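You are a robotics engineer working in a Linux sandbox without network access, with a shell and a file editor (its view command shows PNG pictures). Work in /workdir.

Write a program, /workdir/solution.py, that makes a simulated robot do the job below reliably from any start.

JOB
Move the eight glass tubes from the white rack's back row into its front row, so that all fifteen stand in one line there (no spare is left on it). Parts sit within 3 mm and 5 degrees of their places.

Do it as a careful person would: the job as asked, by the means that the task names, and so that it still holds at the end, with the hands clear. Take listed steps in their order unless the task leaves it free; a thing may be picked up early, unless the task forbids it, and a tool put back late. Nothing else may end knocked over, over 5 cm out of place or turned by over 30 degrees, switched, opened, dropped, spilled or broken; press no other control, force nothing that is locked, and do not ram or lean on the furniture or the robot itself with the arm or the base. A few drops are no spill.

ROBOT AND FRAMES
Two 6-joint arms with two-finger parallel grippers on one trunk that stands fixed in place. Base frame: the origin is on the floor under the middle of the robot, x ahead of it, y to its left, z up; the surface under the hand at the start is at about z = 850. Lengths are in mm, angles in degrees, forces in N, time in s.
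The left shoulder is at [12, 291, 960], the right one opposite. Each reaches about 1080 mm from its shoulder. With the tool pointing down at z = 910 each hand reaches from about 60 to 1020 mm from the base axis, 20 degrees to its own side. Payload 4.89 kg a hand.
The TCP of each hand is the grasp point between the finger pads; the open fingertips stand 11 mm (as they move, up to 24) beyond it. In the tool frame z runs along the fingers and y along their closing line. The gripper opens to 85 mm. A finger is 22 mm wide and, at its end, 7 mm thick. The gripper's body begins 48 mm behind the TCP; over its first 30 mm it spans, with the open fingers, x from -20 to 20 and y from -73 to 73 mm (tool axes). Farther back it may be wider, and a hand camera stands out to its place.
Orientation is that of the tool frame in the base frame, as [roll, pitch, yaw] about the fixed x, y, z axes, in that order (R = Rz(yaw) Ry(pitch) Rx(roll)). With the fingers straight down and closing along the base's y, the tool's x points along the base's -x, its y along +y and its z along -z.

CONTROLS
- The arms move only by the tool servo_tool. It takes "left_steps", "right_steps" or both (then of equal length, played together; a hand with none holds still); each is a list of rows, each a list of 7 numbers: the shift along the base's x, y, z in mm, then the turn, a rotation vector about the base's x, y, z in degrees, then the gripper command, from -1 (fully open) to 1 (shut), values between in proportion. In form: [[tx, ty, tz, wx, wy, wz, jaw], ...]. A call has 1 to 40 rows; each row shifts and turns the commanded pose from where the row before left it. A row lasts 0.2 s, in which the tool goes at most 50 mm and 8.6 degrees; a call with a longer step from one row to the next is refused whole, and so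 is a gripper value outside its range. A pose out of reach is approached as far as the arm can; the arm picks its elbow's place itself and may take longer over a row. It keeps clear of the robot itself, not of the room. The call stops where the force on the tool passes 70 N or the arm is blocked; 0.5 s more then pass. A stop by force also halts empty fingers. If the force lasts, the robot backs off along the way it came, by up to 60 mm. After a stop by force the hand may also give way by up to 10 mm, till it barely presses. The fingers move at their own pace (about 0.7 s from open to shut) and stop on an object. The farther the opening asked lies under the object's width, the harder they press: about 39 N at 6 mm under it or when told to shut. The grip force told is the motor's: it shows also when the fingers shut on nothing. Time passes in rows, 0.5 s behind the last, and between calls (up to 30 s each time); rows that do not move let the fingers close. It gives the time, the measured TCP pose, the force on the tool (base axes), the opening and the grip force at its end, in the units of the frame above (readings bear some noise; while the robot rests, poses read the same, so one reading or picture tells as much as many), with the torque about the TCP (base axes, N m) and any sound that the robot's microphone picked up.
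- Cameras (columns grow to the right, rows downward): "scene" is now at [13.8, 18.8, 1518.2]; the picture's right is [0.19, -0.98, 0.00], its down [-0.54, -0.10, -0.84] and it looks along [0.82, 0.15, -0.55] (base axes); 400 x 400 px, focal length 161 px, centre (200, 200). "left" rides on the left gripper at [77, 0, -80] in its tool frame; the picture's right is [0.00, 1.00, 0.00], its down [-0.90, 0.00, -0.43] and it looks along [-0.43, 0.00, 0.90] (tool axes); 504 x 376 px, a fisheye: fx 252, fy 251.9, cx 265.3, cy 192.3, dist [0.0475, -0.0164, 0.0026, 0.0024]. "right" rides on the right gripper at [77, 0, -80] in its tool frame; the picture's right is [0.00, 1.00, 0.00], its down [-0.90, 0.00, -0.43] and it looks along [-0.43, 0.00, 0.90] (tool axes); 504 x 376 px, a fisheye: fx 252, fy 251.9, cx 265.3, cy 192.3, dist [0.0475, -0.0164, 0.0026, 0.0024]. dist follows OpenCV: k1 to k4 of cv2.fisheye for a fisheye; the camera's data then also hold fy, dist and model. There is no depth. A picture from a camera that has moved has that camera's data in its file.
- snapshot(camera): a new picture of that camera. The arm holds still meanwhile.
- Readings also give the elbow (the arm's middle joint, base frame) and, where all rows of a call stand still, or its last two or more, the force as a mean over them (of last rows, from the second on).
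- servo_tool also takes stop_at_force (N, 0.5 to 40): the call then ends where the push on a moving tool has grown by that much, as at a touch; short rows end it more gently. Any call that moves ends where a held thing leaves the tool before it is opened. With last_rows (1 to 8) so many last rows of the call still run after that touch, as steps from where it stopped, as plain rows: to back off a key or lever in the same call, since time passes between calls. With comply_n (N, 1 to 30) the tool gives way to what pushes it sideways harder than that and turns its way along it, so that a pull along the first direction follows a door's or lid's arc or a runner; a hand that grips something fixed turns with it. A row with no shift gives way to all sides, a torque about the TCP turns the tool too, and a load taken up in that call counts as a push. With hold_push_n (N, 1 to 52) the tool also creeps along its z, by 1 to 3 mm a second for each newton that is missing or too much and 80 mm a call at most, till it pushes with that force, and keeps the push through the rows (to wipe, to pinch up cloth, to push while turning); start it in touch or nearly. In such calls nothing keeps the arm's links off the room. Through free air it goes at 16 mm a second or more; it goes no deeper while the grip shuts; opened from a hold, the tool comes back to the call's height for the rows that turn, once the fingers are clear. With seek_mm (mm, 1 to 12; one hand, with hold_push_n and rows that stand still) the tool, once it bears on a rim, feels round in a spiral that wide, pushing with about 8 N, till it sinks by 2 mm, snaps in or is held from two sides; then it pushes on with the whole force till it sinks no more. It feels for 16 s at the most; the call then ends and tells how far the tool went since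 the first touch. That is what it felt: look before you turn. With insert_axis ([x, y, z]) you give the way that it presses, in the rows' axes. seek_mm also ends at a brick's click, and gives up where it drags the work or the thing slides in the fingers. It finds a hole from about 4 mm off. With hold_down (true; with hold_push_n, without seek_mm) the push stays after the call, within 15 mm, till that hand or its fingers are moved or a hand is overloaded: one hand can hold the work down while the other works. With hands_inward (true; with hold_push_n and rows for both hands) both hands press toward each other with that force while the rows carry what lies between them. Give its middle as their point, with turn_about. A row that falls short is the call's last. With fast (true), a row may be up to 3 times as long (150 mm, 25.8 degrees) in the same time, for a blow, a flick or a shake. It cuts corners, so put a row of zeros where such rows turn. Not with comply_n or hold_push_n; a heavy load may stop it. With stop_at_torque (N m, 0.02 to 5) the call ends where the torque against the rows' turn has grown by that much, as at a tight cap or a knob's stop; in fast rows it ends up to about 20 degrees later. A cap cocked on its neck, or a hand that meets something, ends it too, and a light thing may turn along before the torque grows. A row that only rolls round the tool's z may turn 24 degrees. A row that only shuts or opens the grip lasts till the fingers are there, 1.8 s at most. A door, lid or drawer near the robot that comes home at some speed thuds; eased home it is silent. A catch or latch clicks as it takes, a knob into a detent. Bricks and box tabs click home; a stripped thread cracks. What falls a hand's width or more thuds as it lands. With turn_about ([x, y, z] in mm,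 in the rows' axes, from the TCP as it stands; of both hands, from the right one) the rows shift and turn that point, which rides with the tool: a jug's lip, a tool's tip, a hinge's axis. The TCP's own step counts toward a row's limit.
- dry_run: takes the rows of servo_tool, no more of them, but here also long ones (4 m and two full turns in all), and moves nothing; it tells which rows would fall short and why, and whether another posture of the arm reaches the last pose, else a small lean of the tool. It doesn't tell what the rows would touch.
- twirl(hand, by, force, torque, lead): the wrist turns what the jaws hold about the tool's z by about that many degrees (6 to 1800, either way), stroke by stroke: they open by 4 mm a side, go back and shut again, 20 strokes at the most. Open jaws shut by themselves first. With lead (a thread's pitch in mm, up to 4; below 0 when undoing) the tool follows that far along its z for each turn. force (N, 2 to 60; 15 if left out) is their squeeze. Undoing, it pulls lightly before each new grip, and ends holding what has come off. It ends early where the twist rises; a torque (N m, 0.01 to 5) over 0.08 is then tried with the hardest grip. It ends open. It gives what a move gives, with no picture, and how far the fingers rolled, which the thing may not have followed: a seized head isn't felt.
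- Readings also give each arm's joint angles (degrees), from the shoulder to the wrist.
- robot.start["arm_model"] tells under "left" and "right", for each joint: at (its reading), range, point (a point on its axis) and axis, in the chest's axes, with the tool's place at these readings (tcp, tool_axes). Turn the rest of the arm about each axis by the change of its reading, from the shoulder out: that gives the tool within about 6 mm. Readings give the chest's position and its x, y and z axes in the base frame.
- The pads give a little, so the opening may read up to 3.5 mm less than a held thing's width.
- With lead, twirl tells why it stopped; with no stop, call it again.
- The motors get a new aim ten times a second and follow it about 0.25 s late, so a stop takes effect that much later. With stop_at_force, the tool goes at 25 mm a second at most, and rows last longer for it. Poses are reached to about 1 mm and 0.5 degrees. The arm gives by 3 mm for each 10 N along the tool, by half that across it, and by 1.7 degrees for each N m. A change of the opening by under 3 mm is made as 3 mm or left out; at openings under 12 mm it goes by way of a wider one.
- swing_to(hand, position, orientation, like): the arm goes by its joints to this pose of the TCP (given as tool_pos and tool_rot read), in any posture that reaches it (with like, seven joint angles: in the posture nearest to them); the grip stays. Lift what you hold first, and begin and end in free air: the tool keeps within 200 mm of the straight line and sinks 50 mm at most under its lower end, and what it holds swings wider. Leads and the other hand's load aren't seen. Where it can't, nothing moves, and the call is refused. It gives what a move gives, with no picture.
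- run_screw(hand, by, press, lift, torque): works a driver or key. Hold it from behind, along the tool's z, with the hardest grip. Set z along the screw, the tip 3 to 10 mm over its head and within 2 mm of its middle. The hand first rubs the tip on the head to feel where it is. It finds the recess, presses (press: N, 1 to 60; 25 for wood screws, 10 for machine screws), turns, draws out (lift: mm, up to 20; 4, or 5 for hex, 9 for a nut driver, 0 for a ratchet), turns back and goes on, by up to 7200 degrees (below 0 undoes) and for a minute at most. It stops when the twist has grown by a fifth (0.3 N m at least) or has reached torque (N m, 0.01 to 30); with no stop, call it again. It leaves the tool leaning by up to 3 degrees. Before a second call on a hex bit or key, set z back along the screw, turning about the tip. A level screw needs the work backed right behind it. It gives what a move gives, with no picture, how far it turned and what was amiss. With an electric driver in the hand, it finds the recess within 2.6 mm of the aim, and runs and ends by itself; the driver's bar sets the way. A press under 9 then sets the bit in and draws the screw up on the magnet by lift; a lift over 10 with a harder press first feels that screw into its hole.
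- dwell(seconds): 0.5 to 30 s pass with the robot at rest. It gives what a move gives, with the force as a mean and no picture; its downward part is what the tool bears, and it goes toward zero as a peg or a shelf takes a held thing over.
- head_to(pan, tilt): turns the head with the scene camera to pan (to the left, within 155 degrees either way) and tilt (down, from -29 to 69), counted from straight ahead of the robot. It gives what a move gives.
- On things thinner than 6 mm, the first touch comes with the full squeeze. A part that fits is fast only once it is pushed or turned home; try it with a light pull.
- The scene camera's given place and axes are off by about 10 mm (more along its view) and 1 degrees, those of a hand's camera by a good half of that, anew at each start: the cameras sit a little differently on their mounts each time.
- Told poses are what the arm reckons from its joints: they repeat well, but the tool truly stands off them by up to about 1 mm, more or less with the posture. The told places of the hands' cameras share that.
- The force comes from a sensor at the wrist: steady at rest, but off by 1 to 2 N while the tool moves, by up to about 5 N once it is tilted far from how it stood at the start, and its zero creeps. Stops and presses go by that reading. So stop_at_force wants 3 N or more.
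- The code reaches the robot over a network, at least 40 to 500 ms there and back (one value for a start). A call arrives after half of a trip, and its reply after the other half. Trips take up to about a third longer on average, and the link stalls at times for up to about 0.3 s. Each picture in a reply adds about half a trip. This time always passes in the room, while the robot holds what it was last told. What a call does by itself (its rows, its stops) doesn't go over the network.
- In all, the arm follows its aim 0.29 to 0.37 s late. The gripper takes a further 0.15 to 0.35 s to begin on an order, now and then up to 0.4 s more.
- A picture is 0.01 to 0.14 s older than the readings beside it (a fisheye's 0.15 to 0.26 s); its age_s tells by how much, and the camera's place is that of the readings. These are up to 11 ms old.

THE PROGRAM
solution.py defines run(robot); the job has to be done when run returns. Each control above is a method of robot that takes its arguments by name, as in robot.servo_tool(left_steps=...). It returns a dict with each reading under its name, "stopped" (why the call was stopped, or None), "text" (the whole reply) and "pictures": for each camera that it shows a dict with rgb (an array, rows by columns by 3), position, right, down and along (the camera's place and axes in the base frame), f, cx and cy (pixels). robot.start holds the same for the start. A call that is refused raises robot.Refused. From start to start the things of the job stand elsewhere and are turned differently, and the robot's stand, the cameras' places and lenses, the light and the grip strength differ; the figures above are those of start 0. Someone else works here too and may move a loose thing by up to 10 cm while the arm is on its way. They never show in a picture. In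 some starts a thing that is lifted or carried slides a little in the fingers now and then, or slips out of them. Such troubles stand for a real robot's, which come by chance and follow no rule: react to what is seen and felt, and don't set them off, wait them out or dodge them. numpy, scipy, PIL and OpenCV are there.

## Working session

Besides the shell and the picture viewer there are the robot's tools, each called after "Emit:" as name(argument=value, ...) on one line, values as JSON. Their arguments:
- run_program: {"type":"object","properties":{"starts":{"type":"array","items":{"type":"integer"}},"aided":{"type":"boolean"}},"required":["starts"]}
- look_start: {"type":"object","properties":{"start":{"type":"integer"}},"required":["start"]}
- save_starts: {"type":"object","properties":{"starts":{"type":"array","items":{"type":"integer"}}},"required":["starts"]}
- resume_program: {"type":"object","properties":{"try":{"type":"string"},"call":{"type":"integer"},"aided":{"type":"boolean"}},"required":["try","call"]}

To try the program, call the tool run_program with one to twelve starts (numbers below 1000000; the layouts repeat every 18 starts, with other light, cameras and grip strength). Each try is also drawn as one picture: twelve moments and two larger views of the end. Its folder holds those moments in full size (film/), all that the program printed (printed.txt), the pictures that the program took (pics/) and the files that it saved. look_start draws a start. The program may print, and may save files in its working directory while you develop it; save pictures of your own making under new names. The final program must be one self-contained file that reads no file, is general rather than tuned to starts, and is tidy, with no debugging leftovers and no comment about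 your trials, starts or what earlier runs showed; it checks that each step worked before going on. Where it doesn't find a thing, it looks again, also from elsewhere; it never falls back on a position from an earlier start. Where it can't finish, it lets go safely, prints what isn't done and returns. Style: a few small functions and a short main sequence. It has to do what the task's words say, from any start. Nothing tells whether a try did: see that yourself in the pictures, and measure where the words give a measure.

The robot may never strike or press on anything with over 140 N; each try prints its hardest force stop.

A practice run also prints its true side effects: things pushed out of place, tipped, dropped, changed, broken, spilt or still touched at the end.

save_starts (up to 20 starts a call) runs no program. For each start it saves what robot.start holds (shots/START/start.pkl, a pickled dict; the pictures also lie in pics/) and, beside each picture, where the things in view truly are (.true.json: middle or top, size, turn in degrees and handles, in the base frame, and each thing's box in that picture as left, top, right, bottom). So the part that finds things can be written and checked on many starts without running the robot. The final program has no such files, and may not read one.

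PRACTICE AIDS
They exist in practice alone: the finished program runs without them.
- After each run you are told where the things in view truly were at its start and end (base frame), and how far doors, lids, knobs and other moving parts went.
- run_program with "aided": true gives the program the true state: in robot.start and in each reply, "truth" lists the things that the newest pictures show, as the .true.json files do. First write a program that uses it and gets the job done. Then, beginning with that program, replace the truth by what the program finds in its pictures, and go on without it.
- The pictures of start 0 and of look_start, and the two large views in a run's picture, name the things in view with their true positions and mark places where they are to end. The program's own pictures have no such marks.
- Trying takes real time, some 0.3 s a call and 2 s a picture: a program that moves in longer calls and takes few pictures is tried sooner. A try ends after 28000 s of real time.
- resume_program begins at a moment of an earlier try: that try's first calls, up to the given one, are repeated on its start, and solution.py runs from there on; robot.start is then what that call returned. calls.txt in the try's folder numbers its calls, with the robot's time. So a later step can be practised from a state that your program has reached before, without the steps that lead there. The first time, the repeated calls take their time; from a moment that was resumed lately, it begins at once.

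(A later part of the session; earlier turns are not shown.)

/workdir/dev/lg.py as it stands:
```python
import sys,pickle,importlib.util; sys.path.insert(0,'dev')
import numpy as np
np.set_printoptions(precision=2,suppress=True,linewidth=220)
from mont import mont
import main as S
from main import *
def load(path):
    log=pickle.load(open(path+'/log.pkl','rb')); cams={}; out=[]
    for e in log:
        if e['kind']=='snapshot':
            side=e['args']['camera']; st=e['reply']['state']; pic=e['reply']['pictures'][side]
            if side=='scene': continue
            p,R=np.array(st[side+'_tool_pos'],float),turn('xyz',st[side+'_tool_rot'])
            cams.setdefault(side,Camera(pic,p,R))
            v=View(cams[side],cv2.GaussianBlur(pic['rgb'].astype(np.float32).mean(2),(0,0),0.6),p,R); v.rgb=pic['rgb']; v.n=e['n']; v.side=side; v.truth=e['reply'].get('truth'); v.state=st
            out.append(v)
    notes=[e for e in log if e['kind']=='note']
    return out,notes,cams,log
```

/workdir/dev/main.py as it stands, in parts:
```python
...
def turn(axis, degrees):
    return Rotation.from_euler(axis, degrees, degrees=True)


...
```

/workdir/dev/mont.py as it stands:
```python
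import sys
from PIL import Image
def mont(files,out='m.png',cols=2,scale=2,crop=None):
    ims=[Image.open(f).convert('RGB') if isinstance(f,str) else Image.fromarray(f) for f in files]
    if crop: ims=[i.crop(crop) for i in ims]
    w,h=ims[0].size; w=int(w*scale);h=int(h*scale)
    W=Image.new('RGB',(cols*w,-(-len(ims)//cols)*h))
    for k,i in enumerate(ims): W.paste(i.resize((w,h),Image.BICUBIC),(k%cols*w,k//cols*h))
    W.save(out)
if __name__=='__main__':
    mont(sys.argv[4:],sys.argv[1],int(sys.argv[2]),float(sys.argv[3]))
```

```bash
cd /workdir && cat > dev/t9.py <<'E'
import sys; sys.path.insert(0,'dev')
from lg import *
log=pickle.load(open(sys.argv[1]+'/log.pkl','rb'))
cum=None; prev=None
for e in log:
    if e['kind']=='note' and e['tag'] in('pushed','trouble','grip'): print('   ',e['tag'],{k:v for k,v in e.items() if k not in('kind','tag')})
    if e['kind']=='servo_tool' and 'left_steps' in e['args']:
        r=e['reply']; rows=np.array(e['args']['left_steps']); p=np.array(r['left_tool_pos']); R=turn('xyz',r['left_tool_rot'])
        if cum is None: cum=p.copy(); prev=p; cr=R; continue
        d=rows[:,:3].sum(0); cum=cum+d; cr=Rotation.from_rotvec(rows[:,3:6].sum(0),degrees=True)*cr
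        if int(sys.argv[2])<=e['n']<=int(sys.argv[3]): print(e['n'],len(rows),'d',d,'meas-cum',p-cum,'step err',p-prev-d,'rot',(R*cr.inv()).as_rotvec(degrees=True),r['stopped'],e['args'].get('stop_at_force'),r['left_wrist_force'])
        if r['stopped']: cum=p.copy(); cr=R
        prev=p
E
python3 dev/t9.py runs/011_start19 0 110
```

```text
3 1 d [0. 0. 0.] meas-cum [0. 0. 0.] step err [0. 0. 0.] rot [0. 0. 0.] None None [-0.1, 0.1, 0.3]
4 3 d [-20.  -98.   42.6] meas-cum [-0.3 -0.3  0.2] step err [-0.3 -0.3  0.2] rot [-0.   0.1  0.1] None None [-0.7, 0.5, 0.7]
5 12 d [0. 0. 0.] meas-cum [-0.5 -0.2  0.3] step err [-0.2  0.1  0.1] rot [-0.   -0.09 -0.27] None None [-0.5, 0.6, 0.6]
6 7 d [190.  30. -30.] meas-cum [-0.3 -0.1  0.2] step err [ 0.2  0.1 -0.1] rot [ 0.  -0.  -0.1] None None [0.0, 1.0, 0.6]
8 5 d [-78.23 -57.66 -31.1 ] meas-cum [-0.17  0.06  0.6 ] step err [0.13 0.16 0.4 ] rot [-0.1  0.  -0.1] None None [-0.1, 0.5, 0.8]
10 4 d [ -0.99 -41.62 -61.33] meas-cum [ 0.02  0.27 -0.07] step err [ 0.19  0.22 -0.67] rot [ 0.2  -0.19 -0.13] None None [-0.6, 0.9, 1.0]
12 6 d [-20.1   -2.39  -7.19] meas-cum [-0.07  0.27  0.11] step err [-0.1  -0.01  0.19] rot [-0.09 -0.04  0.02] None None [-0.6, 0.2, 0.2]
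14 9 d [44.79 -2.36  0.01] meas-cum [ 0.13  0.33 -0.1 ] step err [ 0.21  0.06 -0.21] rot [-0.23  0.21  0.05] None None [-0.5, 0.2, 0.8]
16 6 d [  3.01 -16.93 -14.03] meas-cum [0.32 0.16 0.43] step err [ 0.19 -0.17  0.53] rot [-0.   0.1  0.1] None None [-0.2, 0.4, 0.5]
18 12 d [-138.48   90.96  143.63] meas-cum [0.7 0.8 1. ] step err [0.38 0.64 0.57] rot [-0.2 -0.1 -0. ] None None [0.5, 0.3, -0.2]
19 12 d [0. 0. 0.] meas-cum [0.8 0.7 0.4] step err [ 0.1 -0.1 -0.6] rot [-0.2   0.08  0.14] None None [-0.6, 0.7, 0.7]
20 8 d [ 139.14  -52.4  -138.83] meas-cum [1.06 1.1  0.63] step err [0.26 0.4  0.23] rot [-0.2  0.  -0. ] None None [-1.0, 0.9, 1.0]
22 4 d [  0.07 -69.61  -0.86] meas-cum [0.09 1.   0.79] step err [-0.97 -0.09  0.16] rot [-0.1   0.08  0.11] None None [0.2, 0.5, 0.8]
24 12 d [-139.21  122.    139.69] meas-cum [0.1 1.7 0.4] step err [ 0.01  0.7  -0.39] rot [-0.  -0.1 -0. ] None None [-0.3, 0.5, -0.3]
25 6 d [0. 0. 0.] meas-cum [0.  1.6 0.6] step err [-0.1 -0.1  0.2] rot [0.13 0.03 0.18] None None [-0.8, 0.3, 0.4]
26 7 d [  78.06  -95.66 -126.68] meas-cum [0.24 1.56 0.48] step err [ 0.24 -0.04 -0.12] rot [ 0.08 -0.05 -0.22] None None [-0.8, 0.9, 0.4]
28 9 d [ 68.17  57.76 -12.92] meas-cum [0.27 1.5  0.9 ] step err [ 0.03 -0.06  0.42] rot [-0.2  -0.2   0.18] None None [-0.2, 0.5, 0.4]
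30 1 d [0.03 0.2  0.  ] meas-cum [0.24 1.2  1.3 ] step err [-0.03 -0.3   0.4 ] rot [ 0.3  -0.1  -0.14] None None [-0.5, 0.7, 0.5]
31 11 d [  0.   0. -35.] meas-cum [-0.06  1.7   1.1 ] step err [-0.3  0.5 -0.2] rot [ 0.3  -0.1  -0.14] None 4 [-0.6, 0.4, 0.4]
32 1 d [0. 0. 0.] meas-cum [-0.06  1.7   1.2 ] step err [0.  0.  0.1] rot [ 0.3  -0.1  -0.14] None None [-0.2, 0.2, 0.4]
    grip {'width': 11.6}
33 6 d [ 0.  0. 80.] meas-cum [-0.36  1.8   0.7 ] step err [-0.3  0.1 -0.5] rot [ 0.3  -0.1  -0.14] None None [-0.5, 0.4, -0.4]
34 3 d [-32.49  -0.03  30.  ] meas-cum [0.03 2.14 0.1 ] step err [ 0.39  0.33 -0.6 ] rot [ 0.1   0.1  -0.18] None None [-0.6, 0.6, 0.0]
35 7 d [ -32.38 -106.43    0.  ] meas-cum [0.61 1.47 0.8 ] step err [ 0.58 -0.67  0.7 ] rot [-0.1   0.   -0.16] None None [-0.1, 0.6, -0.1]
37 4 d [  0.03  -0.12 -30.  ] meas-cum [0.58 1.89 0.4 ] step err [-0.03  0.42 -0.4 ] rot [-0.1  -0.   -0.23] None None [-0.3, -0.1, 1.1]
38 2 d [0. 0. 0.] meas-cum [0.58 1.99 0.4 ] step err [0.  0.1 0. ] rot [-0.1  -0.   -0.23] None None [-0.4, 0.4, 0.9]
39 22 d [  0.    0.  -79.5] meas-cum [0.28 1.79 0.4 ] step err [-0.3 -0.2 -0. ] rot [-0.2  -0.   -0.23] None 4 [0.0, 0.4, 1.3]
    pushed {'gap': np.float64(0.3971054625595798)}
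40 2 d [0. 0. 0.] meas-cum [0.28 1.79 0.4 ] step err [0. 0. 0.] rot [-0.2  -0.   -0.23] None None [-0.3, 0.6, 0.7]
41 3 d [ 0.   0.  34.5] meas-cum [0.08 1.69 0.2 ] step err [-0.2 -0.1 -0.2] rot [-0.2  -0.   -0.23] None None [-0.4, 1.0, 0.2]
42 4 d [64.98  0.15  0.  ] meas-cum [-0.3   1.84 -0.2 ] step err [-0.38  0.15 -0.4 ] rot [-0.2  -0.   -0.23] None None [-0.4, 0.6, 0.6]
44 5 d [-0.09 91.09  0.  ] meas-cum [ 0.09  2.05 -0.  ] step err [0.39 0.21 0.2 ] rot [-0.2  -0.   -0.23] None None [-1.3, 0.6, 0.1]
46 1 d [0.   0.22 0.  ] meas-cum [ 0.19  1.83 -0.  ] step err [ 0.1  -0.22  0.  ] rot [-0.2  -0.   -0.23] None None [-1.3, 0.4, 0.2]
47 14 d [  0.     0.   -46.09] meas-cum [0.19 1.63 0.19] step err [ 0.   -0.2   0.19] rot [-0.2  -0.   -0.23] None 4 [-0.9, 0.8, 0.6]
48 1 d [0. 0. 0.] meas-cum [0.29 1.63 0.29] step err [0.1 0.  0.1] rot [-0.2  -0.   -0.23] None None [-0.6, 0.9, 0.7]
    grip {'width': 11.6}
49 6 d [ 0.  0. 80.] meas-cum [0.29 2.23 0.19] step err [ 0.   0.6 -0.1] rot [-0.2  -0.   -0.23] None None [-0.5, 0.5, 0.4]
50 3 d [-32.49  -0.07  30.  ] meas-cum [-0.12  2.31  0.09] step err [-0.41  0.07 -0.1 ] rot [-0.2  -0.   -0.23] None None [-0.6, 0.5, 0.6]
51 6 d [-32.32 -76.07   0.  ] meas-cum [ 0.89  2.38 -0.01] step err [ 1.02  0.07 -0.1 ] rot [-0.2  -0.   -0.23] None None [-0.5, 0.4, 0.4]
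53 4 d [ -0.13  -0.24 -30.  ] meas-cum [0.42 2.32 0.29] step err [-0.47 -0.06  0.3 ] rot [-0.2  -0.   -0.26] None None [-0.4, 0.4, 0.8]
54 2 d [0. 0. 0.] meas-cum [0.42 2.32 0.19] step err [ 0.   0.  -0.1] rot [-0.2  -0.   -0.26] None None [-0.4, 0.4, 1.0]
55 22 d [  0.    0.  -79.5] meas-cum [0.12 2.22 0.19] step err [-0.3 -0.1  0. ] rot [-0.2  -0.   -0.26] None 4 [-0.6, 0.9, 0.5]
    pushed {'gap': np.float64(0.18697550822344056)}
56 2 d [0. 0. 0.] meas-cum [0.22 2.22 0.19] step err [0.1 0.  0. ] rot [-0.2  -0.   -0.26] None None [-0.6, 1.0, 0.6]
57 4 d [ 0.    0.   45.59] meas-cum [ 0.12  2.12 -0.2 ] step err [-0.1  -0.1  -0.39] rot [-0.2  -0.   -0.26] None None [-1.0, 0.6, 0.5]
58 4 d [64.98  0.18  0.  ] meas-cum [ 0.54  2.24 -0.2 ] step err [0.42 0.12 0.  ] rot [-0.2  -0.   -0.26] None None [-0.5, 0.7, 0.5]
60 4 d [-0.11 61.    0.  ] meas-cum [ 0.25  2.74 -0.1 ] step err [-0.29  0.5   0.1 ] rot [-0.2  -0.   -0.23] None None [-1.0, 0.4, 0.5]
62 1 d [-0.13  0.21  0.  ] meas-cum [ 0.38  2.33 -0.2 ] step err [ 0.13 -0.41 -0.1 ] rot [-0.2   0.   -0.18] None None [-0.8, 0.2, 0.5]
63 14 d [  0.     0.   -46.09] meas-cum [ 0.48  2.53 -0.01] step err [0.1  0.2  0.19] rot [-0.2   0.   -0.18] None 4 [-0.5, 0.4, 0.5]
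64 1 d [0. 0. 0.] meas-cum [0.48 2.53 0.09] step err [0.  0.  0.1] rot [-0.2   0.   -0.18] None None [-0.8, 0.6, 0.2]
    grip {'width': 11.6}
65 6 d [ 0.  0. 80.] meas-cum [0.48 2.53 0.39] step err [0.  0.  0.3] rot [-0.2   0.   -0.18] None None [-0.5, 0.1, 0.3]
66 3 d [-32.49  -0.05  30.  ] meas-cum [-0.03  2.28 -0.21] step err [-0.51 -0.25 -0.6 ] rot [-0.2   0.   -0.18] None None [0.3, 0.4, 0.3]
67 5 d [-32.42 -45.65   0.  ] meas-cum [ 0.59  2.83 -0.31] step err [ 0.62  0.55 -0.1 ] rot [-0.2   0.   -0.18] None None [-0.2, 0.0, 0.1]
69 4 d [ -0.14  -0.42 -30.  ] meas-cum [0.93 2.75 0.29] step err [ 0.34 -0.08  0.6 ] rot [-0.2  -0.   -0.28] None None [-0.6, 0.9, 0.7]
70 2 d [0. 0. 0.] meas-cum [0.93 2.75 0.29] step err [0. 0. 0.] rot [-0.2  -0.   -0.28] None None [-0.2, 1.1, 0.8]
71 22 d [  0.    0.  -79.5] meas-cum [ 0.73  2.45 -0.31] step err [-0.2 -0.3 -0.6] rot [-0.2  -0.   -0.28] None 4 [-0.4, 0.7, 0.5]
    pushed {'gap': np.float64(-0.31302449177655944)}
72 2 d [0. 0. 0.] meas-cum [ 0.63  2.45 -0.31] step err [-0.1  0.   0. ] rot [-0.2  -0.   -0.28] None None [-0.5, 0.4, 0.2]
73 4 d [ 0.    0.   45.59] meas-cum [ 0.63  2.25 -0.3 ] step err [ 0.   -0.2   0.01] rot [-0.2  -0.   -0.28] None None [-0.6, 0.7, -0.3]
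74 4 d [64.98  0.2   0.  ] meas-cum [ 0.85  2.75 -0.4 ] step err [ 0.22  0.5  -0.1 ] rot [-0.2  -0.   -0.28] None None [-0.5, 0.7, 0.3]
76 3 d [ 0.63 30.2   0.  ] meas-cum [ 0.92  2.45 -0.4 ] step err [ 0.07 -0.3   0.  ] rot [-0.2  -0.   -0.25] None None [-0.2, 0.3, 0.2]
78 1 d [-0.38  0.31  0.  ] meas-cum [ 1.3   1.94 -0.4 ] step err [ 0.38 -0.51  0.  ] rot [-0.2   0.   -0.19] None None [-0.2, 0.1, 0.3]
79 14 d [  0.     0.   -46.09] meas-cum [ 0.4   2.44 -0.11] step err [-0.9   0.5   0.29] rot [-0.2   0.   -0.19] None 4 [-0.8, 0.2, 0.6]
80 1 d [0. 0. 0.] meas-cum [ 0.4   2.44 -0.01] step err [0.  0.  0.1] rot [-0.2   0.   -0.19] None None [-0.5, 0.5, 0.3]
    grip {'width': 11.6}
81 6 d [ 0.  0. 80.] meas-cum [ 0.4   2.44 -0.31] step err [ 0.   0.  -0.3] rot [-0.2   0.   -0.19] None None [-0.5, 0.6, -0.5]
82 3 d [-32.49  -0.05  30.  ] meas-cum [0.59 2.39 0.29] step err [ 0.19 -0.05  0.6 ] rot [-0.2   0.   -0.19] None None [-0.3, 0.5, 0.0]
83 4 d [-32.47 -15.25   0.  ] meas-cum [0.46 2.64 0.09] step err [-0.13  0.25 -0.2 ] rot [-0.2   0.   -0.19] None None [0.0, 0.1, -0.5]
85 4 d [ -0.28  -0.28 -30.  ] meas-cum [ 0.75  2.81 -0.71] step err [ 0.28  0.18 -0.8 ] rot [-0.2  -0.   -0.27] None None [0.0, 0.2, 0.8]
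86 2 d [0. 0. 0.] meas-cum [ 0.75  2.81 -0.61] step err [0.  0.  0.1] rot [-0.2  -0.   -0.27] None None [0.1, 0.5, 0.8]
87 22 d [  0.    0.  -79.5] meas-cum [ 0.85  2.61 -0.51] step err [ 0.1 -0.2  0.1] rot [-0.2  -0.   -0.27] None 4 [-0.4, 0.4, 1.0]
    pushed {'gap': np.float64(-0.5130244917766049)}
88 2 d [0. 0. 0.] meas-cum [ 0.85  2.61 -0.51] step err [0. 0. 0.] rot [-0.2  -0.   -0.27] None None [-0.3, 0.7, 0.6]
89 4 d [ 0.    0.   45.59] meas-cum [ 1.05  2.61 -0.2 ] step err [0.2  0.   0.31] rot [-0.2  -0.   -0.27] None None [-0.7, 1.4, 0.0]
90 4 d [64.98  0.19  0.  ] meas-cum [ 1.27  2.52 -0.6 ] step err [ 0.22 -0.09 -0.4 ] rot [-0.2  -0.   -0.27] None None [0.1, 0.9, 0.4]
92 3 d [0.39 0.23 0.  ] meas-cum [ 0.78  2.19 -0.5 ] step err [-0.49 -0.33  0.1 ] rot [-0.2  -0.   -0.24] None None [0.2, 0.7, 0.7]
94 1 d [-0.11 -0.14  0.  ] meas-cum [ 0.89  2.34 -0.5 ] step err [0.11 0.14 0.  ] rot [-0.2  -0.   -0.25] None None [0.2, 0.8, 0.5]
95 14 d [  0.     0.   -46.09] meas-cum [0.89 2.04 0.09] step err [ 0.   -0.3   0.59] rot [-0.2  -0.   -0.25] None 4 [-0.5, 0.4, 0.3]
96 1 d [0. 0. 0.] meas-cum [0.89 2.14 0.19] step err [0.  0.1 0.1] rot [-0.2  -0.   -0.25] None None [-0.6, 0.6, 0.2]
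    grip {'width': 11.6}
97 6 d [ 0.  0. 80.] meas-cum [ 0.99  2.04 -0.61] step err [ 0.1 -0.1 -0.8] rot [-0.2  -0.   -0.25] None None [-0.4, 1.4, 0.0]
98 3 d [-32.49  -0.08  30.  ] meas-cum [ 1.08  2.72 -0.61] step err [0.09 0.68 0.  ] rot [-0.2  -0.   -0.25] None None [-0.5, 0.6, 0.1]
99 4 d [-32.53  15.12   0.  ] meas-cum [ 0.61  2.4  -0.51] step err [-0.47 -0.32  0.1 ] rot [-0.2  -0.   -0.25] None None [-0.2, 0.2, 0.1]
101 4 d [ -0.2   -0.15 -30.  ] meas-cum [ 0.61  2.35 -0.91] step err [ 0.   -0.05 -0.4 ] rot [-0.2  -0.   -0.28] None None [-0.4, 0.1, 0.4]
102 2 d [0. 0. 0.] meas-cum [ 0.51  2.45 -0.91] step err [-0.1  0.1  0. ] rot [-0.2  -0.   -0.28] None None [-0.5, 0.3, 0.3]
103 22 d [  0.    0.  -79.5] meas-cum [ 0.81  2.45 -0.51] step err [0.3 0.  0.4] rot [-0.2  -0.   -0.28] None 4 [-0.5, -0.5, 0.8]
    pushed {'gap': np.float64(-0.5130244917766049)}
104 2 d [0. 0. 0.] meas-cum [ 0.81  2.45 -0.51] step err [0. 0. 0.] rot [-0.2  -0.   -0.28] None None [-0.4, 0.0, 0.5]
105 4 d [ 0.    0.   45.59] meas-cum [ 0.71  2.65 -0.6 ] step err [-0.1   0.2  -0.09] rot [-0.2  -0.   -0.28] None None [-0.4, 0.4, 0.3]
106 4 d [64.98  0.21  0.  ] meas-cum [ 0.93  3.04 -1.2 ] step err [ 0.22  0.39 -0.6 ] rot [-0.2  -0.   -0.28] None None [-0.6, 0.2, 0.4]
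    trouble {'what': 'the left hand did not get where it was sent'}
107 3 d [0. 0. 0.] meas-cum [ 0.73  3.04 -1.1 ] step err [-0.2  0.   0.1] rot [-0.2  -0.   -0.28] None None [-0.4, 0.3, 0.2]
108 2 d [ 0.   0.  23.8] meas-cum [ 0.73  2.84 -1.  ] step err [ 0.  -0.2  0.1] rot [-0.2  -0.   -0.28] None None [-0.2, 0.8, -0.2]
109 1 d [0. 0. 0.] meas-cum [ 0.73  2.84 -1.  ] step err [0. 0. 0.] rot [-0.2  -0.   -0.28] None None [0.0, 0.8, 0.1]
110 1 d [0. 0. 0.] meas-cum [ 0.73  2.84 -1.  ] step err [0. 0. 0.] rot [-0.2  -0.   -0.28] None None [0.0, 0.7, 0.1]
    grip {'width': 11.6}
    pushed {'gap': np.float64(0.6646470525105315)}
    grip {'width': 11.6}
    pushed {'gap': np.float64(1.2646470525104405)}
    grip {'width': 11.6}
    pushed {'gap': np.float64(-0.1252229931533293)}
```

```bash
cd /workdir && cat > dev/t10.py <<'E'
import sys,glob; sys.path.insert(0,'dev')
from lg import *
segs=[]
for path in sorted(glob.glob('runs/011_*')):
    log=pickle.load(open(path+'/log.pkl','rb')); prev=None; seg=[]
    for e in log:
        if e['kind']=='servo_tool' and 'left_steps' in e['args']:
            r=e['reply']; rows=np.array(e['args']['left_steps']); p=np.array(r['left_tool_pos']); d=rows[:,:3].sum(0)
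            if prev is not None:
                if r['stopped'] or any('reach' in k for k in r):
                    segs.append(np.array(seg)); seg=[]
                else: seg.append(p-prev-d)
            prev=p
    segs.append(np.array(seg))
segs=[s for s in segs if len(s)>3]
for k in (1,2,3,4,6,8,16,32):
    v=np.concatenate([np.cumsum(s,0)[k:]-np.cumsum(s,0)[:-k] for s in segs if len(s)>k])
    print(k,v.mean(0),v.std(0))
for g in (0,0.1,0.2,0.3,0.5,0.7,1):
    out=[]
    for s in segs:
        x=np.zeros(3)
        for e in s: x=x+e; out.append(x); x=x*(1-g)
    print('gain',g,np.sqrt((np.array(out)**2).mean(0)))
E
python3 dev/t10.py
```

```text
1 [ 0.01  0.   -0.02] [0.35 0.33 0.41]
2 [ 0.02  0.01 -0.04] [0.39 0.38 0.48]
3 [ 0.03  0.02 -0.06] [0.41 0.4  0.5 ]
4 [ 0.05  0.02 -0.08] [0.41 0.42 0.51]
6 [ 0.07  0.04 -0.13] [0.44 0.47 0.53]
8 [ 0.1   0.04 -0.18] [0.46 0.49 0.59]
16 [ 0.19  0.04 -0.38] [0.51 0.61 0.68]
32 [ 0.42  0.09 -0.72] [0.59 0.82 0.87]
gain 0 [0.71 0.89 1.03]
gain 0.1 [0.35 0.39 0.47]
gain 0.2 [0.32 0.33 0.4 ]
gain 0.3 [0.31 0.31 0.38]
gain 0.5 [0.31 0.3  0.37]
gain 0.7 [0.32 0.31 0.38]
gain 1 [0.34 0.33 0.4 ]
```

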